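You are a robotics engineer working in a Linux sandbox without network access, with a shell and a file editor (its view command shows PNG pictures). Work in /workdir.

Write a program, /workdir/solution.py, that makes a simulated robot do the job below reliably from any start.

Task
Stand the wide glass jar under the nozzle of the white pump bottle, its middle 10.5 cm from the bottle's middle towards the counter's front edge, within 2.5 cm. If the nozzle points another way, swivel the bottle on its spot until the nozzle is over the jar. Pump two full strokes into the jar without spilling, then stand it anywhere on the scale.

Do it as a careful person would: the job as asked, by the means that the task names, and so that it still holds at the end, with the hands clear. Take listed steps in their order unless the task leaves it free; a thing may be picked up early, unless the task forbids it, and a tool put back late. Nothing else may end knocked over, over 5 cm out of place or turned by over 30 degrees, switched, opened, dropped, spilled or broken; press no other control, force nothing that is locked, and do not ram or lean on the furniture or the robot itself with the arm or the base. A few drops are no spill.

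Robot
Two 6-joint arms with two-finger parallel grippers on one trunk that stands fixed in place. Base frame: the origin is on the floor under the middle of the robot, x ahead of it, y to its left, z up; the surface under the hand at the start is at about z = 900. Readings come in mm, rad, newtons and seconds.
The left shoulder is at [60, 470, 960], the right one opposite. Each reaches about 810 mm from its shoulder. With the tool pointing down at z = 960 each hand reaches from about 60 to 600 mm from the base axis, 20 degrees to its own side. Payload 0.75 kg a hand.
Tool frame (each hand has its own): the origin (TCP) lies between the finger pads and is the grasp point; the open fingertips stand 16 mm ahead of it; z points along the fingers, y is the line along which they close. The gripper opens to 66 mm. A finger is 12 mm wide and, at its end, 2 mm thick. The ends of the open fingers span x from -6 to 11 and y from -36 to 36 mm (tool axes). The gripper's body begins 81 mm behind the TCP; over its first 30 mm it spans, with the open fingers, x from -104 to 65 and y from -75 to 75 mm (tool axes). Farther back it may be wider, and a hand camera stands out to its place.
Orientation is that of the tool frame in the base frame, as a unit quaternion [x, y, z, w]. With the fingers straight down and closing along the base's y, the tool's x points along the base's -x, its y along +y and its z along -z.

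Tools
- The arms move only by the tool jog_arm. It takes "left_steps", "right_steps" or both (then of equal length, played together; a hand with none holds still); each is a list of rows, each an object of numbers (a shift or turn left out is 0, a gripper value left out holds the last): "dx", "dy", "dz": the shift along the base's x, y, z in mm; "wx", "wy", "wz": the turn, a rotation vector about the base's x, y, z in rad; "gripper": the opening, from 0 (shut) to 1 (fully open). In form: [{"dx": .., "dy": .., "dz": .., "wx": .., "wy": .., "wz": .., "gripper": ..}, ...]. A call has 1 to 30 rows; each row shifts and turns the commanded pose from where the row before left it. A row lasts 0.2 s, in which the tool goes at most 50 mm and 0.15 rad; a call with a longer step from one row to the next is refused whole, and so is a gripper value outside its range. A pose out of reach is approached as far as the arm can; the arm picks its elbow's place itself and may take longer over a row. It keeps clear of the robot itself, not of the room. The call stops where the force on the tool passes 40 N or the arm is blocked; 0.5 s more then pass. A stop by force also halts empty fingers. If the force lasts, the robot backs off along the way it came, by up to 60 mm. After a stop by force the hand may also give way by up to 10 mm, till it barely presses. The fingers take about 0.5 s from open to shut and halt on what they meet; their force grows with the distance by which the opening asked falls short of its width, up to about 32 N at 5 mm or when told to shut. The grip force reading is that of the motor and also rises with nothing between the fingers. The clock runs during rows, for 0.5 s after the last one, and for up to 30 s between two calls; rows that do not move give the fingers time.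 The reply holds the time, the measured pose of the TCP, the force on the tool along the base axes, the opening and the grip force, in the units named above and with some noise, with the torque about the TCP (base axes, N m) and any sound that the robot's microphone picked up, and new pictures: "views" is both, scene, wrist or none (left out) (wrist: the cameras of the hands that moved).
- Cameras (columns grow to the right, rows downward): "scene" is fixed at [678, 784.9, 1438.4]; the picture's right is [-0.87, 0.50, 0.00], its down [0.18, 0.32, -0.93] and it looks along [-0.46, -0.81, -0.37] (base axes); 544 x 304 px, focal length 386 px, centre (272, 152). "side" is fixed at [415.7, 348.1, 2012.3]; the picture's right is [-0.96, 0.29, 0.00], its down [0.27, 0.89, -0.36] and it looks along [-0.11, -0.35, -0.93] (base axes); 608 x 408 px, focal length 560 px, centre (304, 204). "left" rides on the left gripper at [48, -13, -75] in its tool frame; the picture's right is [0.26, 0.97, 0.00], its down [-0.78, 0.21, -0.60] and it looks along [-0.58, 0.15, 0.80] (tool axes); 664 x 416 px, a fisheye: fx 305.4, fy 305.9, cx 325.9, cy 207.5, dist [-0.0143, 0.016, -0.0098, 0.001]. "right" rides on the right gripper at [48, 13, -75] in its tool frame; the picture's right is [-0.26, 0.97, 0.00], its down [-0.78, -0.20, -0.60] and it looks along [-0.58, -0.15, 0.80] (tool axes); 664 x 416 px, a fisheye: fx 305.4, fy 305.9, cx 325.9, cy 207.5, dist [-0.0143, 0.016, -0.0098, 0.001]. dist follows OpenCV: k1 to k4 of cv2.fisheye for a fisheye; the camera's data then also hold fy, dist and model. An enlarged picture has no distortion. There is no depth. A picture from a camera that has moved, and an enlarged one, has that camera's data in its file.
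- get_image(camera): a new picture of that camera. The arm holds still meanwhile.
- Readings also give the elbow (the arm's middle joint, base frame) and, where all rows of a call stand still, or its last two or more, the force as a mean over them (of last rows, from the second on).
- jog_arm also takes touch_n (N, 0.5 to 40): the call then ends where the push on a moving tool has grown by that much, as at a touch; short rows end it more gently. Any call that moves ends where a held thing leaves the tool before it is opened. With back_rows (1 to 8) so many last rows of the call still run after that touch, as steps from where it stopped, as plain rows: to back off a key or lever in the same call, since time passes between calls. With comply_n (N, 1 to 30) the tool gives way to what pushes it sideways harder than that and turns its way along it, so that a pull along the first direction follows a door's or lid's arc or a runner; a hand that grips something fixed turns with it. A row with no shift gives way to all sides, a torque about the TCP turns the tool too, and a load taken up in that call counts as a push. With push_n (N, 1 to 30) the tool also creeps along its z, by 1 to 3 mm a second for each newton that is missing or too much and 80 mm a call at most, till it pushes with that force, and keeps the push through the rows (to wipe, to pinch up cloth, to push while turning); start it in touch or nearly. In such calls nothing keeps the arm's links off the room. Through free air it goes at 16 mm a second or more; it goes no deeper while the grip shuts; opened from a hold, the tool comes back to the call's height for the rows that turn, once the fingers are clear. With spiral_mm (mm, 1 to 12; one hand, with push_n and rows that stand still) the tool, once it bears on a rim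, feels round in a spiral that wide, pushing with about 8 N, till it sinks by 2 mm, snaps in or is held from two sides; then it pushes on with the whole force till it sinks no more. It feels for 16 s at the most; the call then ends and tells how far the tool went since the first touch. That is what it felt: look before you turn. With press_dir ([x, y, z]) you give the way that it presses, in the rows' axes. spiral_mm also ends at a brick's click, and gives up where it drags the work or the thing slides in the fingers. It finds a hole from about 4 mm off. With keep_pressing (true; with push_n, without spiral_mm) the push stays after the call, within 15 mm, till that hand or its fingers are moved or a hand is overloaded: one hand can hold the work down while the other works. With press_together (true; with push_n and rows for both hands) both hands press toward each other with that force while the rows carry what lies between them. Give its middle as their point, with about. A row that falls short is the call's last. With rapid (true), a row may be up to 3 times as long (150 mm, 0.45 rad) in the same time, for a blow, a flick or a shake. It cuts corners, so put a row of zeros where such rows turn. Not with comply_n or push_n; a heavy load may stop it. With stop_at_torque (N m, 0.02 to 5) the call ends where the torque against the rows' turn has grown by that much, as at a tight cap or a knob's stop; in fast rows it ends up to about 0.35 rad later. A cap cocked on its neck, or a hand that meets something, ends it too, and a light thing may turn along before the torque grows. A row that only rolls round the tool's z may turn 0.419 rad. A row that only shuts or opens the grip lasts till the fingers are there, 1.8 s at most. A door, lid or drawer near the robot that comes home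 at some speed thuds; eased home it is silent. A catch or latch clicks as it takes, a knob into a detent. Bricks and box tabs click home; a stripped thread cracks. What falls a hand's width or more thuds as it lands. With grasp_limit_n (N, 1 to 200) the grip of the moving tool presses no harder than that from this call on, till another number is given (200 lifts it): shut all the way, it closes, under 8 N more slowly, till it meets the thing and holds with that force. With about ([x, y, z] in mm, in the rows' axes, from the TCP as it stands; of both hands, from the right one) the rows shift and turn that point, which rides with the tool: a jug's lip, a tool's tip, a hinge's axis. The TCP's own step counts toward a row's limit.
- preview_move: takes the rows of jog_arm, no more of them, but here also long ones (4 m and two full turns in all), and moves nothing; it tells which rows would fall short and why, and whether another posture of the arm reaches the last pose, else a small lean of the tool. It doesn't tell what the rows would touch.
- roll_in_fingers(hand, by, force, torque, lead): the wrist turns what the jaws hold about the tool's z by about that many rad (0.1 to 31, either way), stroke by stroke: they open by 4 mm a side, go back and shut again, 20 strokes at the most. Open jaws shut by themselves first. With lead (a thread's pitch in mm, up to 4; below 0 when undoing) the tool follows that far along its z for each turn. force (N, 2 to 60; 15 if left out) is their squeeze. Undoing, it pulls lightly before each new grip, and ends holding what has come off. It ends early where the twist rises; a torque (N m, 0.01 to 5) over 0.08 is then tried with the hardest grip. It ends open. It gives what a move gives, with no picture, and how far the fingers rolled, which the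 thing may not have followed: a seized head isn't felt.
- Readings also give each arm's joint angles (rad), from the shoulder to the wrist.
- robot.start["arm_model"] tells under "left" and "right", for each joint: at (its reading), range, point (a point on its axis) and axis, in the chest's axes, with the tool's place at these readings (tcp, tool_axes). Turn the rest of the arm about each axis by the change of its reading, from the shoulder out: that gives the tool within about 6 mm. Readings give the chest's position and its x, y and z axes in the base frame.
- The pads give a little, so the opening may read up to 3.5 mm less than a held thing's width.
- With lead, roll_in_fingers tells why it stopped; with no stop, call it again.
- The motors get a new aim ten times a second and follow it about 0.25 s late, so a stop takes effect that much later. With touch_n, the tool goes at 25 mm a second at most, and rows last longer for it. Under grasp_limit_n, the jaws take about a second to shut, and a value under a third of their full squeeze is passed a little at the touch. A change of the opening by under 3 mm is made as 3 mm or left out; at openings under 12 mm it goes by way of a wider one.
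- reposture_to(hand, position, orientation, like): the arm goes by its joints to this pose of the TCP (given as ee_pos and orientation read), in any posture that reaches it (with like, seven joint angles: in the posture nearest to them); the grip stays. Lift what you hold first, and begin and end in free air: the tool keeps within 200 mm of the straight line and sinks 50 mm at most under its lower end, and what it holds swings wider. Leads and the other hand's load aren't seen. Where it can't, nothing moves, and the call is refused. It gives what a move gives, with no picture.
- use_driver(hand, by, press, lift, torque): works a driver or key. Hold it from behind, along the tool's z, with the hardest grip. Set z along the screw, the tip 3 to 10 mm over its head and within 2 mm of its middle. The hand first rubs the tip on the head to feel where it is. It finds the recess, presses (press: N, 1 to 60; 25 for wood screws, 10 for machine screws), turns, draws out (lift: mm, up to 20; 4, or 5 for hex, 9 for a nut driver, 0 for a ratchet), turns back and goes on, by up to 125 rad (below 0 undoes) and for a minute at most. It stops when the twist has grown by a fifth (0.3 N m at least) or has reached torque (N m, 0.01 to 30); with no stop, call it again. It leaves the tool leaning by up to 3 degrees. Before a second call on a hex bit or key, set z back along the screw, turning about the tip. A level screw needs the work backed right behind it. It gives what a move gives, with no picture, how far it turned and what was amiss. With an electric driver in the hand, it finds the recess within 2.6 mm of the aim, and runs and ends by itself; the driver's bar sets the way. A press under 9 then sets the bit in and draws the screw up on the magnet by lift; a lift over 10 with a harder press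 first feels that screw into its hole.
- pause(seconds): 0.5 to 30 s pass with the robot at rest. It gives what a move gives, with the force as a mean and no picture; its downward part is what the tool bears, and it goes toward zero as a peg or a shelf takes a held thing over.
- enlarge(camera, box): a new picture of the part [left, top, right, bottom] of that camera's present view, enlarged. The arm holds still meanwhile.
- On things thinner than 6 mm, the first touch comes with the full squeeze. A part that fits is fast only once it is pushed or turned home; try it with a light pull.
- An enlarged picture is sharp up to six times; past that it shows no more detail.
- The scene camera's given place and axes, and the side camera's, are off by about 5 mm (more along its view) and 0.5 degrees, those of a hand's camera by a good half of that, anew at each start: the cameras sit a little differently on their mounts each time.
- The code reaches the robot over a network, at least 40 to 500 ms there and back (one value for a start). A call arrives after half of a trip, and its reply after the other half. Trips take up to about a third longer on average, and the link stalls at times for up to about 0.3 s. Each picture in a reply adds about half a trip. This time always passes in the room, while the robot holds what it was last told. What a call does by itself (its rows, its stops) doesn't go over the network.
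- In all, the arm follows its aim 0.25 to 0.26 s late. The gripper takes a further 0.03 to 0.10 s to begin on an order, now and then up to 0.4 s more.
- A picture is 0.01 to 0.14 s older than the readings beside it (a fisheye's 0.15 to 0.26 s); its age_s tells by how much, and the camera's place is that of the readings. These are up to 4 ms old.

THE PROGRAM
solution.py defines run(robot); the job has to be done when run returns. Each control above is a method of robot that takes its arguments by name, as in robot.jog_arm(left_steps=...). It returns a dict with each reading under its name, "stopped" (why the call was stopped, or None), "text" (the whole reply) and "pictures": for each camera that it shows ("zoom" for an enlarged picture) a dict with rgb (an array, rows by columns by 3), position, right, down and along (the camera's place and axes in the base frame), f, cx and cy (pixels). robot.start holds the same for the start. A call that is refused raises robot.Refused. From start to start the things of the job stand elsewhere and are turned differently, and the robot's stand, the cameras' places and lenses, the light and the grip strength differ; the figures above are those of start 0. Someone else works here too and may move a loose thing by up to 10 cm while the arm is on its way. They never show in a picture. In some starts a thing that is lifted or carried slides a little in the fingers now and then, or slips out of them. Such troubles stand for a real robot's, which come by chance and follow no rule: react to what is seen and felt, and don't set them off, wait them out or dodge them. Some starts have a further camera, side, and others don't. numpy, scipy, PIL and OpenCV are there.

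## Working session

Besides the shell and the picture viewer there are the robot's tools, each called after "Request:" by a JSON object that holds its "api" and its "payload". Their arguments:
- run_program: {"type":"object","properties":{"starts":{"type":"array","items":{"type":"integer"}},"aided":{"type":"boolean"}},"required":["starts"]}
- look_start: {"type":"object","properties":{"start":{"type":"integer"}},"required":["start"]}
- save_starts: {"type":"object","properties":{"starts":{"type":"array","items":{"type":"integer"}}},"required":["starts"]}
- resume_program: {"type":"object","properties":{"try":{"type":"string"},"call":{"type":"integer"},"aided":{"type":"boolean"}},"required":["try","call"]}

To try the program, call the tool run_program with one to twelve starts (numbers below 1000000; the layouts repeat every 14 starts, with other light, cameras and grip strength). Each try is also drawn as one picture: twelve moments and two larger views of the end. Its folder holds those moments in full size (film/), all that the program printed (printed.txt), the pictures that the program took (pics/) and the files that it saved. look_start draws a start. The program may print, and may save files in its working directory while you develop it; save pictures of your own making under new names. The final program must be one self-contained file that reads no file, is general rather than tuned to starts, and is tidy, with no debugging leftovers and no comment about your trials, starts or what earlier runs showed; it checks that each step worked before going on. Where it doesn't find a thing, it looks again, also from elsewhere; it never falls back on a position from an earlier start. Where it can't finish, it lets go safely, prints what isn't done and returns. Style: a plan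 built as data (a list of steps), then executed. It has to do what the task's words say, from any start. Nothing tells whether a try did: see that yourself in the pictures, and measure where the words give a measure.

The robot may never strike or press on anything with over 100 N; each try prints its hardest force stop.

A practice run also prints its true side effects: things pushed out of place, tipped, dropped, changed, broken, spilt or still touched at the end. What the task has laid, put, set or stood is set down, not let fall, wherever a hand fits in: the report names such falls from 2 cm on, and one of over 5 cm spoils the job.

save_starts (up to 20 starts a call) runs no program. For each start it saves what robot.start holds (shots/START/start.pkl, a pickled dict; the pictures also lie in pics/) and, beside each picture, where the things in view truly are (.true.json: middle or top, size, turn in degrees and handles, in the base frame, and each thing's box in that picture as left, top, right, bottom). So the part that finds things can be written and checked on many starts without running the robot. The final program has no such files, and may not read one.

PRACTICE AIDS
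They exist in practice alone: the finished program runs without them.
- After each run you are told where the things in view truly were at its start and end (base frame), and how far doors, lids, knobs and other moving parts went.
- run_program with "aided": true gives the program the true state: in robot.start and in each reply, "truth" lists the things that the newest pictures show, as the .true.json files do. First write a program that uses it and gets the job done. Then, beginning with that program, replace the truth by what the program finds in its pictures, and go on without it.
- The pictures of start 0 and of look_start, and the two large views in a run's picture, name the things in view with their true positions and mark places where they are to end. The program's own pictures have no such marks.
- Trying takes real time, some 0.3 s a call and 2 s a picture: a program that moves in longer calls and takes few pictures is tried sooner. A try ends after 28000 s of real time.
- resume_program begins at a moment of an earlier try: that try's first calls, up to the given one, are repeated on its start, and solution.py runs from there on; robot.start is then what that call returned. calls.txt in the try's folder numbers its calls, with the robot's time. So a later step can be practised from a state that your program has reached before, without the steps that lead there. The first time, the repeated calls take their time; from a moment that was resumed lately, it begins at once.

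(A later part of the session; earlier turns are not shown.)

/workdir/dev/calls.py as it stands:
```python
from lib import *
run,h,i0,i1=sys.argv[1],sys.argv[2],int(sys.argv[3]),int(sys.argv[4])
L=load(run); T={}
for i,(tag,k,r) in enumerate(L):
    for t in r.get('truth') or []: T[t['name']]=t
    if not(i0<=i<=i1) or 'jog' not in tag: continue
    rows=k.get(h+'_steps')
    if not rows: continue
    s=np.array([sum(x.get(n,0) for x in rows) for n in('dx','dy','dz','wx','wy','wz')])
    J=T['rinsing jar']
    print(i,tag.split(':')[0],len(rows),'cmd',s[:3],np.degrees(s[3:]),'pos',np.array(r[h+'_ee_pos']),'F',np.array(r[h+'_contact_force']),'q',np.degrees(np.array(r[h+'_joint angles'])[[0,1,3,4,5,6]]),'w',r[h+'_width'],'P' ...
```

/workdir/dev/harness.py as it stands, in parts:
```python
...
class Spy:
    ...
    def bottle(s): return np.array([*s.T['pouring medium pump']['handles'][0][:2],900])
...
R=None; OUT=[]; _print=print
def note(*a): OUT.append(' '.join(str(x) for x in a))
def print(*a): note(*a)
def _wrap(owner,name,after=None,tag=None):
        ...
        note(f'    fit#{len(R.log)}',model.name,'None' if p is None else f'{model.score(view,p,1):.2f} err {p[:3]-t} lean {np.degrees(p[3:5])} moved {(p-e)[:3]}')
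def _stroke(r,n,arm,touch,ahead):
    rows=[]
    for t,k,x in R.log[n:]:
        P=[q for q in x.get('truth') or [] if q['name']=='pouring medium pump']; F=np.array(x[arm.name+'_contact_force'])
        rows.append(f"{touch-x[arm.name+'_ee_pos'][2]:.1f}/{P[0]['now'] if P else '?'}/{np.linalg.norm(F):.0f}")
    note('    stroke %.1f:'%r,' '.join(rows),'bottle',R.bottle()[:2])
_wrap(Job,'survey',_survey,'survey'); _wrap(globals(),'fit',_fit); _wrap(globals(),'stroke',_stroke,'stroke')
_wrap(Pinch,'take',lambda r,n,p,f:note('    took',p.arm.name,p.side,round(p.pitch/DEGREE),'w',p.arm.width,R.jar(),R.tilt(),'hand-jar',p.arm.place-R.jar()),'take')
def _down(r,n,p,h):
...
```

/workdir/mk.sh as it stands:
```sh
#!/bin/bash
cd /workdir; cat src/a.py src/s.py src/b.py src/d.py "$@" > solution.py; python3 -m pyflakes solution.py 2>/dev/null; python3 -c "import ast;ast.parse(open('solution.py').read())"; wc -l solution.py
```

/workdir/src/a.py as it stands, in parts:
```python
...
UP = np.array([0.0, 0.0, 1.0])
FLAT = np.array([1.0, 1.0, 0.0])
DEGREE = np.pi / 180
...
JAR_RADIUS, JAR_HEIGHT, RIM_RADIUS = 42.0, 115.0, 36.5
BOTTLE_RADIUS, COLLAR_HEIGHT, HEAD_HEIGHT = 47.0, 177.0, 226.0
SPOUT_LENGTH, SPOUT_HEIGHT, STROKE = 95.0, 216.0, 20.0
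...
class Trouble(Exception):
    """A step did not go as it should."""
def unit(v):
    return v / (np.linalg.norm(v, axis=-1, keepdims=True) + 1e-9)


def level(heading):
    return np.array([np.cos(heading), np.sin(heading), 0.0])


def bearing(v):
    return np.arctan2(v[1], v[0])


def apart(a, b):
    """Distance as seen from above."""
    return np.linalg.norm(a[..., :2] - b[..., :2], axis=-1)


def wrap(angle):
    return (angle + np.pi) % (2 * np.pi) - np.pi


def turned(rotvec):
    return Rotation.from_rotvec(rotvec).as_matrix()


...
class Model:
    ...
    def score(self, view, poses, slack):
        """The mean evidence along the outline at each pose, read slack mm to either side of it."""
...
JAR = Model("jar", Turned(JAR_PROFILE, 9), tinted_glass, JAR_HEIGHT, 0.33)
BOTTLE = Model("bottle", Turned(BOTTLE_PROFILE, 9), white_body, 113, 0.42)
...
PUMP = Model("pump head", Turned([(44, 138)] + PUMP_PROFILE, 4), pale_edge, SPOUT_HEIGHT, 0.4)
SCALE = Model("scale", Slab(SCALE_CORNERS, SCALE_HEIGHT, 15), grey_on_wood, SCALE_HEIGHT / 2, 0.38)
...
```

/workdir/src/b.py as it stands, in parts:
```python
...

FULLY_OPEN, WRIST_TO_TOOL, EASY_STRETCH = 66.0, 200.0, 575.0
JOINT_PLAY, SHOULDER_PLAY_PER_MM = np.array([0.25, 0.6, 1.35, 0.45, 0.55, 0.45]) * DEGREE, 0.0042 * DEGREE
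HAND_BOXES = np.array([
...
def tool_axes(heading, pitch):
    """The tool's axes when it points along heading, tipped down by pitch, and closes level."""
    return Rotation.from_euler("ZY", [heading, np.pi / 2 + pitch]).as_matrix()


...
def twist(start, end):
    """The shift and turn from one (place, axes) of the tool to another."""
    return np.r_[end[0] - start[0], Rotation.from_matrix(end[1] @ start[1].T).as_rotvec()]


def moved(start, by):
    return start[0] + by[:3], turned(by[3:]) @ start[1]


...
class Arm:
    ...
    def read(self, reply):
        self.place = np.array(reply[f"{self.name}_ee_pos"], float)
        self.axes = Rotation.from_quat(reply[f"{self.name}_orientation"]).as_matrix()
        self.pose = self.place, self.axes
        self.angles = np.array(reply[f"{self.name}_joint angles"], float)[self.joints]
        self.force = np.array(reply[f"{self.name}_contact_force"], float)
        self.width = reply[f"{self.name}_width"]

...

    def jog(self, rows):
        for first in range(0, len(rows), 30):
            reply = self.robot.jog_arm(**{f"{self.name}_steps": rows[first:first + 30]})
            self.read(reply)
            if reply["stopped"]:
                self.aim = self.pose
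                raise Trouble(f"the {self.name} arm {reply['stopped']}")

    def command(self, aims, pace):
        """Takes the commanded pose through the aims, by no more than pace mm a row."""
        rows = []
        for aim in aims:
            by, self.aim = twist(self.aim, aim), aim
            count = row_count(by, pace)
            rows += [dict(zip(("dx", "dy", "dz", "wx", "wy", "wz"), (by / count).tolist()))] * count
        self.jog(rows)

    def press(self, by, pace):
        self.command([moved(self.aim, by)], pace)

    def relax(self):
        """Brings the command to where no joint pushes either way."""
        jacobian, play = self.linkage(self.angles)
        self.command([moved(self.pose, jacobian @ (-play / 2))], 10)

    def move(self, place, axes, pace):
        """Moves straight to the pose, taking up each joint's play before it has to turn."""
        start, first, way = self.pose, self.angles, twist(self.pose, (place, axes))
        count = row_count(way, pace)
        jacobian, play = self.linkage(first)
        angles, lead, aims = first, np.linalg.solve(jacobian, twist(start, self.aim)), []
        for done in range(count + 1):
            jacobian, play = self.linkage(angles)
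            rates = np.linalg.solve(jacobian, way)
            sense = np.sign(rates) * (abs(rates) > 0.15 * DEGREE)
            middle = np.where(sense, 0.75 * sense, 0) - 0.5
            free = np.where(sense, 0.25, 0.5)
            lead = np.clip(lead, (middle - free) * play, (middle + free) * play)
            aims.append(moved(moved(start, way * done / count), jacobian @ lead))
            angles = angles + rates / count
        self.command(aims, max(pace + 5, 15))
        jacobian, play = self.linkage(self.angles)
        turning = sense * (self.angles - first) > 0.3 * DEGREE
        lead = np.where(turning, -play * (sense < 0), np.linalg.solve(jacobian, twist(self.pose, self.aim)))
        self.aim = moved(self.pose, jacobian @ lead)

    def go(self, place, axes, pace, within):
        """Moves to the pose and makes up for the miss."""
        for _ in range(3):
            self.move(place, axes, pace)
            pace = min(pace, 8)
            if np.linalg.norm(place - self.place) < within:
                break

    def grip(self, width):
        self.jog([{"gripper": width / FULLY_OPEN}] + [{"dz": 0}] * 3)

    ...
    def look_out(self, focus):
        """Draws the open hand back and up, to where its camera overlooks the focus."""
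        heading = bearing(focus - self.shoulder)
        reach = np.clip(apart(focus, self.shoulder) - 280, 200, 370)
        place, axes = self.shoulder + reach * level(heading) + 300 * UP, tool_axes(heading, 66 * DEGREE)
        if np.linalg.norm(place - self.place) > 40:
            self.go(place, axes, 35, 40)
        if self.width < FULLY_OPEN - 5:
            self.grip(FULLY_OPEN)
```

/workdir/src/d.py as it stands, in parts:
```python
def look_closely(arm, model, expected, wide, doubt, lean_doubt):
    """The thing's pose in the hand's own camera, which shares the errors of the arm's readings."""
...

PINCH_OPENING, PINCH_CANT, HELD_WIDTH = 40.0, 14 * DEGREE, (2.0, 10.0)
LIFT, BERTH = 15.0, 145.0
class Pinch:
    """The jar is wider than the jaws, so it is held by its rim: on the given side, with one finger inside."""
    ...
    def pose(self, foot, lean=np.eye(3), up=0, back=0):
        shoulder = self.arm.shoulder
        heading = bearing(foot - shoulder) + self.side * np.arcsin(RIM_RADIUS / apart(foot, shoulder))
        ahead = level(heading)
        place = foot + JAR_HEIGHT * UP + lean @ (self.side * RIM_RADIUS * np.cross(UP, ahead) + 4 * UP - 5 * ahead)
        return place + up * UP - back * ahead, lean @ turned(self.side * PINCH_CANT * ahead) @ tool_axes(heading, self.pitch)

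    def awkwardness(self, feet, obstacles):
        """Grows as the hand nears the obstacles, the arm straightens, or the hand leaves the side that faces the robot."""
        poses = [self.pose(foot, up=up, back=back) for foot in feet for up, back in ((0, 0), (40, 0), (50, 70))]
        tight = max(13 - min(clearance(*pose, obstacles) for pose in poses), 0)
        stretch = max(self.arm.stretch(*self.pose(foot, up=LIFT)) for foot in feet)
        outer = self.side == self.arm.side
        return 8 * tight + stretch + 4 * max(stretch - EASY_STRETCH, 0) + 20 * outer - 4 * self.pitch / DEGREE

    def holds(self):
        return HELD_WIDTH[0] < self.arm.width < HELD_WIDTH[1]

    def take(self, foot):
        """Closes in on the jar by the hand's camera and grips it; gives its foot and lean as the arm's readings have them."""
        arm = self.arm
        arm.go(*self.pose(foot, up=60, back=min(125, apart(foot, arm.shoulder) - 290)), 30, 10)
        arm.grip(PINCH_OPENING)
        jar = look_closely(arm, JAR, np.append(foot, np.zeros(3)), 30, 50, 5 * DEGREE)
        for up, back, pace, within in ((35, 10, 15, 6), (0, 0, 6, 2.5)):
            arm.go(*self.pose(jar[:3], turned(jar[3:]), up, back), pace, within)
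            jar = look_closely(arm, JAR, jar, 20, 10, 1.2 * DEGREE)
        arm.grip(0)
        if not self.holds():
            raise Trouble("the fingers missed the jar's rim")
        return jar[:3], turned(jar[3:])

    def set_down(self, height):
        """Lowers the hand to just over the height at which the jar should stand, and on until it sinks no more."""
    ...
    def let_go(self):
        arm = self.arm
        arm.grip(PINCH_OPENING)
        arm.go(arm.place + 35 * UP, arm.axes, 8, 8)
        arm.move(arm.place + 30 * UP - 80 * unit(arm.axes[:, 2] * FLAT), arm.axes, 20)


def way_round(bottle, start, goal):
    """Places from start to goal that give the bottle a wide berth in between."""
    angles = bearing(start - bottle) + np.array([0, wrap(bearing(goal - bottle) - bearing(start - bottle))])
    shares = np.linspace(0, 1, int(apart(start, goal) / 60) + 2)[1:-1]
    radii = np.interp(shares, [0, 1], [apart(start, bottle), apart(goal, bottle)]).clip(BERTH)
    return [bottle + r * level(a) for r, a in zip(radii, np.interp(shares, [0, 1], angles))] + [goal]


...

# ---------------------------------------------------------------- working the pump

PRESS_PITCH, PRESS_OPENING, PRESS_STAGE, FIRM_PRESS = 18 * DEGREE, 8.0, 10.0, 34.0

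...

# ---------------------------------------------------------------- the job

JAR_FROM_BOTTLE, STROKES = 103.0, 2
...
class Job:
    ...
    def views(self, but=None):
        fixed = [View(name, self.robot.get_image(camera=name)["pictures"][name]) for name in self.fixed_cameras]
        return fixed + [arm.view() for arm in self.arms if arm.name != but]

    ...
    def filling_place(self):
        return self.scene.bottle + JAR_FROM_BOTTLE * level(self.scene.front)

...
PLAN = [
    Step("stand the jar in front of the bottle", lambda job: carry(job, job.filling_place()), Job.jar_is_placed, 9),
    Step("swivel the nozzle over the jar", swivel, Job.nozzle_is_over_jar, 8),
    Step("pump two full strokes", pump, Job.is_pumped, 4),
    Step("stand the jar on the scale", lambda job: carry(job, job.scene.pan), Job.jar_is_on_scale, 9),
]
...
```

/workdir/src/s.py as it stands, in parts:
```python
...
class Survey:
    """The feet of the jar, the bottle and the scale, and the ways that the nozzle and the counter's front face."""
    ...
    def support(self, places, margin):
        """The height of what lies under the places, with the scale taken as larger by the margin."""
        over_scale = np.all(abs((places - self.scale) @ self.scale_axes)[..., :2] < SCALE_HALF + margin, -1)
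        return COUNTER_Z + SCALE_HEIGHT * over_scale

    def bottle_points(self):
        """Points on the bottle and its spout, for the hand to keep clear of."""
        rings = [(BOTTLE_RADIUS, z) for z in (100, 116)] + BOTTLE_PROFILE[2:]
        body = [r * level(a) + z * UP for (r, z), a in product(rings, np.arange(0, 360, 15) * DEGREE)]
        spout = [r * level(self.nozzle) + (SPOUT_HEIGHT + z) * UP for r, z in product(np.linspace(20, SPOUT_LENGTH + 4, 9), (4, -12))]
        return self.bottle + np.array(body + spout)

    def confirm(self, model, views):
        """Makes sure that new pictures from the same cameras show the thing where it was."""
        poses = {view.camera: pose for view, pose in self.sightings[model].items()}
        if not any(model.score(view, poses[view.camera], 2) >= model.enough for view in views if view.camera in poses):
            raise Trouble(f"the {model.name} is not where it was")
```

```bash
cd /workdir && python3 - <<'EOF'
b=open('src/b.py').read()
old=b[b.index("    def jog(self, rows):"):b.index("    def command(self")]
new='''    def jog(self, rows):
        for first in range(0, len(rows), 30):
            reply = self.robot.jog_arm(**{f"{self.name}_steps": rows[first:first + 30]})
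            self.read(reply)
            if reply["stopped"]:
                self.aim = self.pose
                raise Trouble(f"the {self.name} arm {reply['stopped']}")
            if "out of reach" in reply["text"]:
                self.reposture(*self.pose, reply[f"{self.name}_joint angles"])
                raise Trouble(f"the {self.name} arm can't reach that pose")

    def reposture(self, place, axes, like):
        self.read(self.robot.reposture_to(hand=self.name, position=place.tolist(),
                                          orientation=Rotation.from_matrix(axes).as_quat().tolist(), like=list(like)))
        self.aim = place, axes

'''
b=b.replace(old,new)
old=b[b.index("        turning = sense *"):b.index("    def go(self")]
new='''        turning = sense * (self.angles - first) > 0.3 * DEGREE
        lead = np.linalg.solve(jacobian, twist(self.pose, self.aim))
        if abs(lead).max() < 8 * DEGREE:
            self.aim = moved(self.aim, jacobian @ (turning * (-play * (sense < 0) - lead)))

'''
b=b.replace(old,new)
old=b[b.index("        if np.linalg.norm(place - self.place) > 40:"):]
new='''        if abs(self.angles[WRIST_ROLL]) > np.pi / 2:
            self.press(np.r_[place - self.place, 0, 0, 0], 20)
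            self.reposture(place, axes, self.model["at"].tolist())
        if np.linalg.norm(place - self.place) > 40:
            self.go(place, axes, 35, 40)
        if self.width < FULLY_OPEN - 5:
            self.grip(FULLY_OPEN)
'''
b=b.replace(old,new)
b=b.replace("FULLY_OPEN, WRIST_TO_TOOL, EASY_STRETCH = 66.0, 200.0, 575.0\n","FULLY_OPEN, WRIST_TO_TOOL, EASY_STRETCH, WRIST_ROLL = 66.0, 200.0, 575.0, 3\n")
open('src/b.py','w').write(b)

d=open('src/d.py').read()
old=d[d.index("PRESS_PITCH, PRESS_OPENING"):d.index("# ---------------------------------------------------------------- the job")]
new='''FINGERTIP = np.array([8.5, 0.0, 16.5])
PRESS_OPENING, PRESS_STAGE, PRESS_NOD, FIRM_PRESS = 8.0, 10.0, 0.08 * DEGREE, 34.0
COLLAR_OPENING, COLLAR_WIDTH = 52.0, (26.0, 36.0)
SWIVEL_STAGE, SWIVEL_END = 50 * DEGREE, 32 * DEGREE


def pitch_at_pump(arm, bottle):
    """Steep enough to keep the wrist bent, flat enough to reach."""
    return np.interp(apart(bottle, arm.shoulder), [560, 650, 700], [32, 24, 18]) * DEGREE


def near_pump(arm, bottle, axes, offset, stations):
    """Nears the pump by the hand's camera, stopping (up, back) of the place that lies offset from its spout's root; gives that place."""
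    ahead, head = unit(axes[:, 2] * FLAT), np.append(bottle, np.zeros(3))
    searches = [(30, 12, 3 * DEGREE)] + [(15, 5, 1.5 * DEGREE)] * len(stations)
    place = bottle + SPOUT_HEIGHT * UP + offset
    for (up, back), search in zip(stations, searches):
        arm.go(place + up * UP - back * ahead, axes, 10 + back / 10, 6)
        head = look_closely(arm, PUMP, head, *search)
        place = head[:3] + SPOUT_HEIGHT * UP + turned(head[3:]) @ offset
    return place


def press_down(arm, touch):
    """Presses the head from the height of touch until it stops; gives how deep it went.

    The soft arm has to be sent far beyond the head. The command nods and leans outward as the arm
    bends, so that the fingers keep their slant and don't drag the bottle.
    """
    ahead, depths = unit(arm.axes[:, 2] * FLAT), [touch - arm.place[2]]
    try:
        for _ in range(22):
            stage = PRESS_STAGE if np.linalg.norm(arm.force) < FIRM_PRESS - 4 else PRESS_STAGE / 2
            outward = np.clip(0.09 + arm.force @ ahead / 65, 0, 0.27)
            arm.press(stage * np.r_[outward * ahead - UP, PRESS_NOD * np.cross(UP, ahead)], 5)
            depths.append(touch - arm.place[2])
            stalled = len(depths) > 2 and depths[-1] - depths[-3] < 1.5 and depths[-1] > STROKE - 6
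            firm = np.linalg.norm(arm.force) > FIRM_PRESS and depths[-1] > STROKE
            if stalled or firm or depths[-1] > STROKE + 12:
                break
    except Trouble as trouble:
        print(f"The stroke ended early: {trouble}.")
    return max(depths)


def pump(job):
    scene = job.scene
    arm = min(job.arms, key=lambda arm: apart(arm.shoulder, scene.bottle))
    heading = bearing(scene.bottle - arm.shoulder)
    ahead, axes = level(heading), tool_axes(heading, pitch_at_pump(arm, scene.bottle))
    on_head = (HEAD_HEIGHT - SPOUT_HEIGHT) * UP + 5 * ahead - axes @ FINGERTIP
    arm.grip(PRESS_OPENING)
    try:
        touch = near_pump(arm, scene.bottle, axes, on_head, [(5, 140), (22, 60), (18, 0)])
        while job.strokes < STROKES:
            arm.go(touch + 15 * UP, axes, 6, 2.5)
            views = job.views(but=arm)
            scene.confirm(JAR, views)
            scene.confirm(BOTTLE, views)
            raised = arm.aim
            depth = press_down(arm, touch[2])
            full = abs(depth - STROKE) < 7
            job.strokes += full
            arm.command([raised], 8)
            if not full:
                raise Trouble(f"the hand sank by {depth:.0f} mm, which is not a full stroke")
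            arm.go(touch + 15 * UP, axes, 6, 6)
            job.robot.pause(seconds=1.5)
    finally:
        arm.move(arm.place + 25 * UP, arm.axes, 10)
        arm.move(arm.place + 20 * UP - 110 * ahead, arm.axes, 20)


def turn_bottle(job, angle):
    """Takes the bottle by its collar and turns it on its spot, by as much of the angle as one sweep of the hand allows."""
    scene, sense = job.scene, np.sign(angle)
    arm = next(arm for arm in job.arms if arm.side != sense)
    angle = np.clip(angle, -SWIVEL_STAGE, SWIVEL_STAGE)
    heading = bearing(scene.bottle - arm.shoulder) + sense * SWIVEL_END - angle
    axes = tool_axes(heading, pitch_at_pump(arm, scene.bottle) + 3 * DEGREE)
    arm.grip(COLLAR_OPENING)
    try:
        collar = near_pump(arm, scene.bottle, axes, (COLLAR_HEIGHT - SPOUT_HEIGHT) * UP, [(35, 140), (8, 60)])
        arm.go(collar, axes, 6, 2.5)
        arm.grip(0)
        if not COLLAR_WIDTH[0] < arm.width < COLLAR_WIDTH[1]:
            raise Trouble("the fingers missed the bottle's collar")
        collar, axes = arm.pose
        for part in np.linspace(0, angle, int(abs(angle) / (10 * DEGREE)) + 2)[1:]:
            arm.move(collar, turned(part * UP) @ axes, 10)
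        arm.relax()
    finally:
        arm.grip(COLLAR_OPENING)
        arm.move(arm.place - 60 * unit(arm.axes[:, 2] * FLAT) + 8 * UP, arm.axes, 10)
        arm.move(arm.place - 90 * unit(arm.axes[:, 2] * FLAT) + 50 * UP, arm.axes, 20)


def swivel(job):
    scene = job.scene
    turn_bottle(job, wrap(bearing(scene.jar - scene.bottle) - scene.nozzle))


'''
d=d.replace(old,new)
d=d.replace("for arm in self.arms if arm.name != but]","for arm in self.arms if arm is not but]")
d=d.replace("HELD_WIDTH = 40.0, 14 * DEGREE, (2.0, 10.0)","HELD_WIDTH = 40.0, 14 * DEGREE, (3.0, 10.0)")
old=d[d.index("def way_round"):d.index("# ---------------------------------------------------------------- working the pump")]
new='''def way_round(scene, goal):
    """Places on the jar's way to the goal at which it could stand, and which give the bottle a wide berth."""
    start, end = scene.jar - scene.bottle, goal - scene.bottle
    shares = np.linspace(0, 1, int(apart(start, end) / 55) + 2)[1:-1]
    angles = bearing(start) + shares * wrap(bearing(end) - bearing(start))
    radii = np.interp(shares, [0, 1], [apart(scene.jar, scene.bottle), apart(goal, scene.bottle)]).clip(BERTH)
    places = [scene.bottle + r * level(a) for r, a in zip(radii, angles)]
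    return [p for p in places if scene.support(p, JAR_RADIUS + 15) == scene.support(p, -JAR_RADIUS)] + [goal]


def carry(job, goal, landmark):
    """Stands the jar at the goal, which lies at the landmark; if it slides in the fingers, at once where it is."""
    scene = job.scene
    pinches = [Pinch(*choice) for choice in product(job.arms, (-1, 1), (45 * DEGREE, 40 * DEGREE))]
    pinch = min(pinches, key=lambda pinch: pinch.awkwardness((scene.jar, goal), scene.bottle_points()))
    arm, way = pinch.arm, way_round(scene, goal)
    height = scene.support(np.array([scene.jar] + way), JAR_RADIUS + 20).max() + LIFT
    try:
        foot, lean = pinch.take(scene.jar)
        bias, hand_over_jar = foot - scene.jar, arm.place - scene.jar
        try:
            arm.go(arm.place + LIFT * UP, arm.axes, 6, 4)
            for place in way:
                if arm.width < HELD_WIDTH[0]:
                    raise Trouble("the jar slides in the fingers")
                if place is goal:
                    scene.confirm(landmark, job.views(but=arm))
                arm.go(*pinch.pose(place * FLAT + height * UP + bias, lean), 12, 3 if place is goal else 8)
        finally:
            if arm.width > EMPTY_WIDTH:
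                pinch.set_down(scene.support(arm.place - hand_over_jar, 0) + hand_over_jar[2])
    finally:
        pinch.let_go()
    job.focus = (goal + scene.bottle) / 2


'''
d=d.replace(old,new)
d=d.replace('''    def holds(self):
        return HELD_WIDTH[0] < self.arm.width < HELD_WIDTH[1]

''','')
d=d.replace("        if not self.holds():\n","        if not HELD_WIDTH[0] < arm.width < HELD_WIDTH[1]:\n")
d=d.replace("PINCH_OPENING, PINCH_CANT, HELD_WIDTH = 40.0, 14 * DEGREE, (3.0, 10.0)","PINCH_OPENING, PINCH_CANT, HELD_WIDTH, EMPTY_WIDTH = 40.0, 14 * DEGREE, (3.0, 10.0), 1.5")
d=d.replace("carry(job, job.filling_place())","carry(job, job.filling_place(), BOTTLE)").replace("carry(job, job.scene.pan)","carry(job, job.scene.pan, SCALE)")
open('src/d.py','w').write(d)

h=open('dev/harness.py').read()
old=h[h.index("def _stroke"):h.index("_wrap(Pinch,'take'")]
new='''def _stroke(r,n,arm,touch):
    rows=[]
    for t,k,x in R.log[n:]:
        P=[q for q in x.get('truth') or [] if q['name']=='pouring medium pump']; F=np.array(x[arm.name+'_contact_force'])
        rows.append(f"{touch-x[arm.name+'_ee_pos'][2]:.1f}/{P[0]['now'] if P else '?'}/{np.linalg.norm(F):.0f}")
    note('    stroke %.1f:'%r,arm.name,' '.join(rows),'q5 %.0f'%np.degrees(arm.angles[4]),'F',arm.force,'bottle',R.bottle()[:2])
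_confirm=Survey.confirm
def _conf(s,model,views):
    poses={v.camera:p for v,p in s.sightings[model].items()}
    note('    confirm',model.name,{v.camera:round(float(model.score(v,poses[v.camera],2)),2) for v in views if v.camera in poses}); _confirm(s,model,views)
Survey.confirm=_conf
_wrap(Job,'survey',_survey,'survey'); _wrap(globals(),'fit',_fit); _wrap(globals(),'press_down',_stroke,'stroke'); _wrap(globals(),'turn_bottle',None,'turn')
'''
h=h.replace(old,new); open('dev/harness.py','w').write(h)
EOF
./mk.sh dev/harness.py; python3 dev/calls.py 014_start29 right 14 22 | cut -c1-200
```

```text
902 solution.py
14 take 4 cmd [0 0 0] [0. 0. 0.] pos [ 277.7 -138.6 1014.3] F [ 1.3 -0.1  9. ] q [ 48.5 -14.8 127.2  36.9  28.1 -28.6] w 5.0 P -0.0 J [ 304 -152  958] 0 
15  5 cmd [ 0.6  1.6 33.6] [ 2.  -1.5  0.3] pos [ 277.9 -137.7 1025.3] F [  0.6   3.  -11.8] q [ 48.5 -15.2 124.9  33.5  31.1 -24.8] w 4.8 P -0.0 J [ 301 -150  967] 3 
16  2 cmd [-2.8 -4.2 -4.4] [-0.  -0.1 -0.1] pos [ 277.7 -140.1 1027.8] F [12.5 10.7 -0.6] q [ 48.2 -16.  125.5  34.2  30.6 -25.5] w 4.8 P -0.0 J [ 302 -152  969] 3 
17  7 cmd [15.9 63.6  0.6] [-0.4  0.9  2.9] pos [ 291.8  -81.1 1035.8] F [-1.5 -2.5 -2.1] q [ 52.2  -6.  114.3  32.7  30.5 -22.8] w 0.0 P -0.0 J [ 305 -106  957] 0 STOP
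18 letgo 4 cmd [0 0 0] [0. 0. 0.] pos [ 291.2  -81.  1035.6] F [-1.8  0.1 -1.4] q [ 52.2  -6.  114.2  32.8  30.7 -22.9] w 40.0 P -0.0 J [ 305 -106  957] 0 
19 letgo 7 cmd [ 0.5  0.2 59.5] [ 2.4 -2.1  0.1] pos [ 293.9  -79.  1082.1] F [ 0.3  1.  -8.7] q [ 52.3  -8.2 108.1  27.1  36.3 -16.4] w 40.0 P -0.0 J [ 305 -106  957] 0 
20 letgo 4 cmd [ -3.5  -1.6 -36.4] [-3.4  3.4  0.5] pos [ 290.1  -81.6 1068.4] F [-0.8  2.   5.7] q [ 52.1  -7.7 109.5  28.5  36.7 -17.7] w 40.0 P -0.0 J [ 305 -106  957] 0 
21 letgo 6 cmd [-22.2 -81.6  42.3] [ 1.4 -1.3 -0.3] pos [ 270.5 -159.2 1100.4] F [ 7.3 10.5  4.9] q [ 44.5 -22.3 117.2  31.   46.  -22.4] w 40.0 P -0.0 J [ 305 -106  957] 0 
22 survey 6 cmd [-11.  -58.  157.1] [-26.8  -0.4  -5.3] pos [ 256.4 -223.8 1261.8] F [ -5.8  -9.1 -15.9] q [ 51.4 -13.2  66.9   0.  101.6   0. ] w 40.0 P -0.0 J [ 305 -106  957] 0 
```

Request:
{"api": "run_program", "payload": {"starts": [28,34,35], "aided": true}}

```text
start 28: the program ran to its end; ended at 204 s after 148 calls; force stops 0; side effects: none; picture: runs/015_start28/film.png
truly, at the start (base frame, mm): rinsing jar middle [291.0, -170.0, 957.0], turned -90.0 degrees; pouring medium pump middle [503.0, -13.0, 1114.0], slid to -0.0 (shut 0.0, open 20.0); kitchen scale pan top [349.0, 200.0, 918.0], turned -90.0 degrees; lid middle [400.0, 451.0, 1041.0], turned -98.0 degrees; lid middle [390.0, 356.0, 1041.0], turned -67.0 degrees; lid middle [421.0, 576.0, 1041.0], turned -94.0 degrees; large paint bottle middle [400.0, 451.0, 974.0], turned -98.0 degrees; large paint bottle middle [390.0, 356.0, 974.0], turned -67.0 degrees; large paint bottle middle [421.0, 576.0, 974.0], turned -94.0 degrees; painting rag middle [531.0, -561.0, 901.0], its own corners [[360.0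, -419.0, 902.0], [389.0, -721.0, 902.0], [692.0, -697.0, 901.0], [663.0, -396.0, 901.0]], 100% lying open; kitchen scale middle [331.0, 200.0, 909.0], turned -90.0 degrees; art brush middle [635.0, -319.0, 1026.0], turned -72.0 degrees; art brush middle [645.0, -312.0, 1026.0], turned -40.0 degrees; kitchen scale tare button middle [245.0, 145.0, 919.0], slid to -0.0 (shut 0.0, open 2.0); art brush middle [643.0, -285.0, 1024.0], turned 5.0 degrees; art brush middle [650.0, -295.0, 1026.0], turned 8.0 degrees
truly, at the end (base frame, mm): rinsing jar middle [349.0, 203.0, 975.0], turned -73.0 degrees; supply counter top [490.0, 0.0, 900.0], turned -90.0 degrees; pouring medium pump middle [503.0, -13.0, 1115.0], slid to -0.0 (shut 0.0, open 20.0); kitchen scale pan top [349.0, 200.0, 918.0], turned -90.0 degrees; lid middle [390.0, 356.0, 1041.0], turned -67.0 degrees; lid middle [400.0, 451.0, 1041.0], turned -98.0 degrees; large paint bottle middle [390.0, 356.0, 974.0], turned -67.0 degrees; large paint bottle middle [400.0, 451.0, 974.0], turned -98.0 degrees; kitchen scale tare button middle [245.0, 145.0, 919.0], slid to -0.0 (shut 0.0, open 2.0); kitchen scale middle [331.0, 200.0, 909.0], turned -90.0 degrees; lid middle [421.0, 576.0, 1041.0], turned -94.0 degrees; pouring medium bottle middle [520.0, -13.0, 991.0], turned -90.0 degrees; large paint bottle middle [421.0, 576.0, 974.0], turned -94.0 degrees
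truly, parts that move: pouring medium pump slides from 0 (shut) to 20 (open) mm: -0 at the start, -0 to 20 on the way, -0 at the end; kitchen scale tare button slides from 0 (shut) to 2 (open) mm: -0 at the start, -0 to -0 on the way, -0 at the end
The job is done.

start 34: the program ran to its end; ended at 173 s after 120 calls; force stops 0; side effects: none; picture: runs/015_start34/film.png
truly, at the start (base frame, mm): rinsing jar middle [295.0, -118.0, 957.0], turned -176.0 degrees; supply counter top [490.0, 50.0, 900.0], turned -90.0 degrees; pouring medium pump middle [511.0, 63.0, 1114.0], slid to -0.0 (shut 0.0, open 20.0); kitchen scale pan top [357.0, 250.0, 918.0], turned -90.0 degrees; lid middle [407.0, 501.0, 1041.0], turned -98.0 degrees; lid middle [397.0, 406.0, 1041.0], turned -67.0 degrees; large paint bottle middle [407.0, 501.0, 974.0], turned -98.0 degrees; large paint bottle middle [397.0, 406.0, 974.0], turned -67.0 degrees; lid middle [428.0, 626.0, 1041.0], turned -94.0 degrees; large paint bottle middle [428.0, 626.0, 974.0], turned -94.0 degrees; kitchen scale middle [339.0, 250.0, 909.0], turned -90.0 degrees; painting rag middle [531.0, -511.0, 901.0], its own corners [[360.0, -369.0, 902.0], [389.0, -671.0, 902.0], [692.0, -647.0, 901.0], [663.0, -346.0, 901.0]], 100% lying open; kitchen scale tare button middle [253.0, 195.0, 919.0], slid to -0.0 (shut 0.0, open 2.0); art brush middle [635.0, -269.0, 1026.0], turned -72.0 degrees; art brush middle [645.0, -262.0, 1026.0], turned -40.0 degrees; top supply chest drawer middle [475.0, -403.0, 779.0], slid to 0.0 (shut 0.0, open 475.0)
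truly, at the end (base frame, mm): rinsing jar middle [355.0, 251.0, 975.0], turned -143.0 degrees; supply counter top [490.0, 50.0, 900.0], turned -90.0 degrees; pouring medium pump middle [510.0, 63.0, 1115.0], slid to -0.0 (shut 0.0, open 20.0); kitchen scale pan top [357.0, 250.0, 918.0], turned -90.0 degrees; lid middle [397.0, 406.0, 1041.0], turned -67.0 degrees; lid middle [407.0, 501.0, 1041.0], turned -98.0 degrees; large paint bottle middle [397.0, 406.0, 974.0], turned -67.0 degrees; kitchen scale tare button middle [253.0, 195.0, 919.0], slid to -0.0 (shut 0.0, open 2.0); kitchen scale middle [339.0, 250.0, 909.0], turned -90.0 degrees; large paint bottle middle [407.0, 501.0, 974.0], turned -98.0 degrees; lid middle [428.0, 626.0, 1041.0], turned -94.0 degrees
truly, parts that move: pouring medium pump slides from 0 (shut) to 20 (open) mm: -0 at the start, -0 to 20 on the way, -0 at the end; kitchen scale tare button slides from 0 (shut) to 2 (open) mm: -0 at the start, -0 to -0 on the way, -0 at the end; top supply chest drawer slides from 0 (shut) to 475 (open) mm: 0 at the start, 0 to 0 on the way, 0 at the end
The job is done.

start 35: the program ran to its end; ended at 271 s after 199 calls; force stops 0; side effects: none; picture: runs/015_start35/film.png
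truly, at the start (base frame, mm): rinsing jar middle [371.0, -112.0, 957.0], turned -96.0 degrees; supply counter top [490.0, 50.0, 900.0], turned -90.0 degrees; pouring medium pump middle [503.0, 35.0, 1114.0], slid to -0.0 (shut 0.0, open 20.0); kitchen scale pan top [368.0, 267.0, 918.0], turned -90.0 degrees; lid middle [409.0, 423.0, 1041.0], turned -67.0 degrees; lid middle [418.0, 518.0, 1041.0], turned -98.0 degrees; large paint bottle middle [409.0, 423.0, 974.0], turned -67.0 degrees; large paint bottle middle [418.0, 518.0, 974.0], turned -98.0 degrees; lid middle [440.0, 643.0, 1041.0], turned -94.0 degrees; large paint bottle middle [440.0, 643.0, 974.0], turned -94.0 degrees; kitchen scale middle [350.0, 267.0, 909.0], turned -90.0 degrees; painting rag middle [531.0, -511.0, 901.0], its own corners [[360.0, -369.0, 902.0], [389.0, -671.0, 902.0], [692.0, -647.0, 901.0], [663.0, -346.0, 901.0]], 100% lying open; kitchen scale tare button middle [264.0, 212.0, 919.0], slid to -0.0 (shut 0.0, open 2.0); art brush middle [635.0, -269.0, 1026.0], turned -72.0 degrees; art brush middle [645.0, -262.0, 1026.0], turned -40.0 degrees; art brush middle [650.0, -245.0, 1026.0], turned 8.0 degrees
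truly, at the end (base frame, mm): rinsing jar middle [365.0, 262.0, 975.0], turned -68.0 degrees; supply counter top [490.0, 50.0, 900.0], turned -90.0 degrees; pouring medium pump middle [503.0, 35.0, 1115.0], slid to -0.0 (shut 0.0, open 20.0); kitchen scale pan top [368.0, 268.0, 918.0], turned -90.0 degrees; lid middle [409.0, 423.0, 1041.0], turned -67.0 degrees; lid middle [418.0, 518.0, 1041.0], turned -98.0 degrees; large paint bottle middle [409.0, 423.0, 974.0], turned -67.0 degrees; kitchen scale tare button middle [264.0, 213.0, 919.0], slid to -0.0 (shut 0.0, open 2.0); kitchen scale middle [350.0, 268.0, 909.0], turned -90.0 degrees; large paint bottle middle [418.0, 518.0, 974.0], turned -98.0 degrees; pouring medium bottle middle [520.0, 35.0, 991.0], turned -90.0 degrees; lid middle [440.0, 643.0, 1041.0], turned -94.0 degrees
truly, parts that move: pouring medium pump slides from 0 (shut) to 20 (open) mm: -0 at the start, -0 to 20 on the way, -0 at the end; kitchen scale tare button slides from 0 (shut) to 2 (open) mm: -0 at the start, -0 to -0 on the way, -0 at the end
The job is done.
```

```bash
cd /workdir && cat > dev/sh.sh <<'EOF'
#!/bin/bash
# short notes
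for d in "$@"; do echo == $d; grep -v "Next\|fit#.* jar 0\|fit#.*pump head 0" $d/notes.txt | sed -e 's/J-pan true.*nozzle/nozzle/' -e 's/ *\([][]\) */\1/g' -e 's/  */ /g' | cut -c1-${W:-300}; done
EOF
chmod +x dev/sh.sh; dev/sh.sh runs/015_*
```

```text
== runs/015_start28
 survey#7 jar[291. -170. 900.]tilt 0 bottle[520. -13.]J-B true[-229. -157.]seen[-231.6 -158.4]nozzle 180/180 front 181[4, 4, 3]
 took right 1 45 w 3.9[286. -174. 902.]2 hand-jar[-28.8 12.9 115.3]
 confirm bottle {'scene': 0.69, 'side': 0.67, 'left': 0.68}
 down 11/1 16/1 17/1 15/1 16/1 16/1 16/1 16/1 15/1 z[4.1 0.1 0. 0.1][415. -14. 901.]1 w 3.5
 survey#37 jar[415. -14. 900.]tilt 0 bottle[520. -13.]J-B true[-105. -1.]seen[-105.9 0.8]nozzle 177/180 front 181[4, 4, 3]
 confirm jar {'scene': 0.62, 'side': 0.33, 'left': 0.57}
 confirm bottle {'scene': 0.67, 'side': 0.34, 'left': 0.68}
 stroke 22.5: right -9.6/-0.0/9 -0.5/-0.0/9 4.0/3.3/11 6.0/5.1/8 9.9/8.7/19 12.4/10.9/14 14.5/12.6/21 16.2/14.1/24 18.7/16.6/23 20.2/18.1/24 22.4/20.0/30 22.5/20.0/32 22.4/20.0/33 q5 22 F[-4.8 -3.9 32.2]bottle[520. -13.]
 confirm jar {'scene': 0.58, 'side': 0.31, 'left': 0.55}
 confirm bottle {'scene': 0.67, 'side': 0.31, 'left': 0.69}
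 stroke 21.3: right -11.3/-0.0/9 -10.6/-0.0/14 -8.7/-0.0/10 -4.4/-0.0/5 2.8/2.0/9 5.6/4.8/9 8.7/7.7/16 12.0/10.8/12 14.0/13.1/22 15.3/14.2/18 17.7/16.5/22 20.2/19.0/23 21.1/20.0/30 21.3/20.0/36 q5 21 F[1.1 2.3 36.4]bottle[520. -13.]
 survey#93 jar[415. -14. 900.]tilt 0 bottle[520. -13.]J-B true[-105. -1.]seen[-105.1 -0.3]nozzle 177/180 front 181[4, 4, 3]
 took left -1 45 w 4.3[409. -16. 901.]0 hand-jar[-27.9 -9. 125.]
That did not work: the left arm stopped in row 1 (left hand): the held thing left the tool; the commanded pose is now the measured one.
 survey#117 jar[326. -25. 900.]tilt 0 bottle[520. -13.]J-B true[-194. -12.]seen[-194.8 -13.4]nozzle 177/180 front 180[4, 4, 3]
 took left -1 45 w 4.7[323. -25. 901.]0 hand-jar[-26.8 -11.2 118.1]
 confirm scale {'side': 0.41, 'right': 0.23}
 down 9/2 34/3 36/3 36/3 36/3 36/3 40/3 34/3 z[4.9 1.9 1.2 1.4][349. 205. 920.]2 w 4.7
 survey#149 jar[349. 203. 918.]tilt 0 bottle[520. -13.]J-B true[-171. 216.]seen[-171.9 217.]nozzle 177/180 front 180[4, 4, 3]
The job is done.
== runs/015_start34
 survey#7 jar[295. -118. 900.]tilt 0 bottle[528. 63.]J-B true[-233. -181.]seen[-232.7 -183.]nozzle 180/180 front 180[4, 4, 3]
 took left -1 45 w 5.9[295. -118. 901.]0 hand-jar[-31.7 -13.7 110.1]
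 confirm bottle {'scene': 0.72, 'side': 0.6, 'right': 0.58}
 down 12/1 12/3 14/3 13/3 14/3 14/3 14/3 14/3 13/4 z[6.2 5.4 4.9][422. 60. 902.]3 w 5.9
 survey#37 jar[423. 57. 900.]tilt 0 bottle[528. 63.]J-B true[-105. -6.]seen[-105. -6.8]nozzle 180/180 front 180[4, 4, 3]
 confirm jar {'scene': 0.68, 'side': 0.54, 'right': 0.53}
 confirm bottle {'scene': 0.64, 'side': 0.55, 'right': 0.62}
 stroke 23.3: left -13.3/-0.0/9 -3.6/-0.0/9 2.8/1.8/10 7.4/5.5/9 11.2/8.7/11 14.8/12.0/12 17.3/14.4/21 19.9/16.8/22 22.8/19.6/23 23.3/20.0/26 23.1/20.0/33 q5 25 F[2. -2.6 32.6]bottle[529. 62.]
 confirm jar {'scene': 0.67, 'side': 0.51, 'right': 0.51}
 confirm bottle {'scene': 0.65, 'side': 0.52, 'right': 0.63}
 stroke 22.7: left -12.4/-0.0/5 -10.2/-0.0/8 -5.7/-0.0/3 0.4/0.1/4 5.2/4.6/13 7.7/6.9/11 11.0/10.2/17 16.0/15.0/16 17.3/16.3/22 19.6/18.5/22 22.1/20.0/20 22.3/20.0/28 22.7/20.0/32 q5 24 F[-1.3 -0.2 31.8]bottle[528. 63.]
 survey#92 jar[423. 57. 900.]tilt 0 bottle[528. 63.]J-B true[-105. -6.]seen[-104.7 -7.7]nozzle 180/180 front 180[4, 4, 3]
 took left -1 45 w 4.5[421. 60. 901.]0 hand-jar[-26.1 -21.8 114.3]
 confirm scale {'side': 0.52, 'right': 0.45}
 down 6/3 8/4 34/3 34/3 33/3 33/3 35/4 30/4 z[4.9 3.8 3.5][354. 252. 920.]2 w 4.4
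 survey#121 jar[355. 251. 918.]tilt 0 bottle[528. 63.]J-B true[-173. 188.]seen[-172.3 187.4]nozzle 180/180 front 180[4, 4, 3]
The job is done.
== runs/015_start35
 survey#7 jar[371. -112. 900.]tilt 0 bottle[520. 35.]J-B true[-149. -147.]seen[-148.8 -150.5]nozzle 180/180 front 181[4, 4, 3]
 took right 1 45 w 4.4[364. -111. 902.]2 hand-jar[-26.1 15.1 118.6]
 confirm bottle {'scene': 0.68, 'side': 0.71, 'left': 0.64}
 down 6/4 7/5 7/5 7/5 7/5 8/5 8/5 z[4.4 3.7 3.6][414. 43. 903.]4 w 4.0
 survey#35 jar[415. 47. 900.]tilt 0 bottle[520. 35.]J-B true[-105. 12.]seen[-105.6 11.3]nozzle 180/180 front 181[4, 4, 3]
 took left -1 45 w 5.6[410. 50. 902.]2 hand-jar[-30.3 -19.9 113.6]
 confirm bottle {'scene': 0.7, 'side': 0.71, 'right': 0.62}
 down 3/6 3/6 3/6 4/6 4/6 11/6 z[4.6 3.7 3.7][412. 28. 903.]4 w 4.4
 survey#62 jar[414. 23. 900.]tilt 0 bottle[520. 35.]J-B true[-106. -12.]seen[-106.6 -13.4]nozzle 180/180 front 181[4, 4, 3]
 confirm jar {'scene': 0.56, 'side': 0.54, 'right': 0.46}
 confirm bottle {'scene': 0.67, 'side': 0.33, 'right': 0.67}
 stroke 21.7: left -13.0/-0.0/7 -3.3/-0.0/7 2.8/2.9/6 6.1/6.0/12 11.0/10.3/9 14.2/13.2/19 17.3/16.1/14 18.9/17.9/21 21.4/20.0/25 21.6/20.0/26 21.7/20.0/29 q5 25 F[-6.1 3.8 28.]bottle[520. 35.]
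 confirm jar {'scene': 0.53, 'side': 0.54, 'right': 0.56}
 confirm bottle {'scene': 0.67, 'side': 0.38, 'right': 0.68}
 stroke 19.8: left -9.4/-0.0/12 -8.4/-0.0/1 -2.3/-0.0/4 1.0/1.7/7 4.3/4.8/7 9.0/9.2/16 11.7/12.1/10 14.6/14.8/19 17.3/17.6/15 19.2/19.4/22 19.8/20.0/23 19.8/20.0/26 q5 25 F[-3.5 4. 25.8]bottle[520. 35.]
 survey#115 jar[414. 23. 900.]tilt 0 bottle[520. 35.]J-B true[-106. -12.]seen[-105.6 -12.4]nozzle 180/180 front 181[4, 4, 3]
 took left -1 40 w 6.0[409. 26. 902.]3 hand-jar[-30.6 -20.8 113.4]
 confirm scale {'side': 0.64, 'right': 0.56}
That did not work: the left arm stopped in row 6 (left hand): the held thing left the tool; the commanded pose is now the measured one.
 survey#142 jar[344. 92. 900.]tilt 0 bottle[520. 35.]J-B true[-176. 57.]seen[-176.6 56.4]nozzle 180/180 front 181[4, 4, 3]
 took left -1 45 w 5.6[339. 96. 901.]0 hand-jar[-29.3 -17.3 113.6]
 confirm scale {'side': 0.6, 'right': 0.47}
 down 7/3 7/3 7/3 7/3 16/26 20/26 13/26 z[9.5 7.9 7.2 7.6][386. 251. 929.]26 w 4.0
 survey#171 jar[388. 244. 918.]tilt 0 bottle[520. 35.]J-B true[-132. 209.]seen[-134.1 210.7]nozzle 180/180 front 181[4, 4, 3]
 took left -1 45 w 6.0[385. 247. 919.]0 hand-jar[-21.6 -27.7 110.8]
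 confirm scale {'side': 0.67, 'right': 0.72}
 down 24/3 31/3 31/3 31/3 31/3 31/1 39/2 33/1 z[4.4 1.7 1. 1.5][364. 264. 919.]2 w 5.6
 survey#200 jar[365. 262. 918.]tilt 0 bottle[520. 35.]J-B true[-155. 227.]seen[-156.8 228.7]nozzle 180/180 front 181[4, 4, 3]
The job is done.
```

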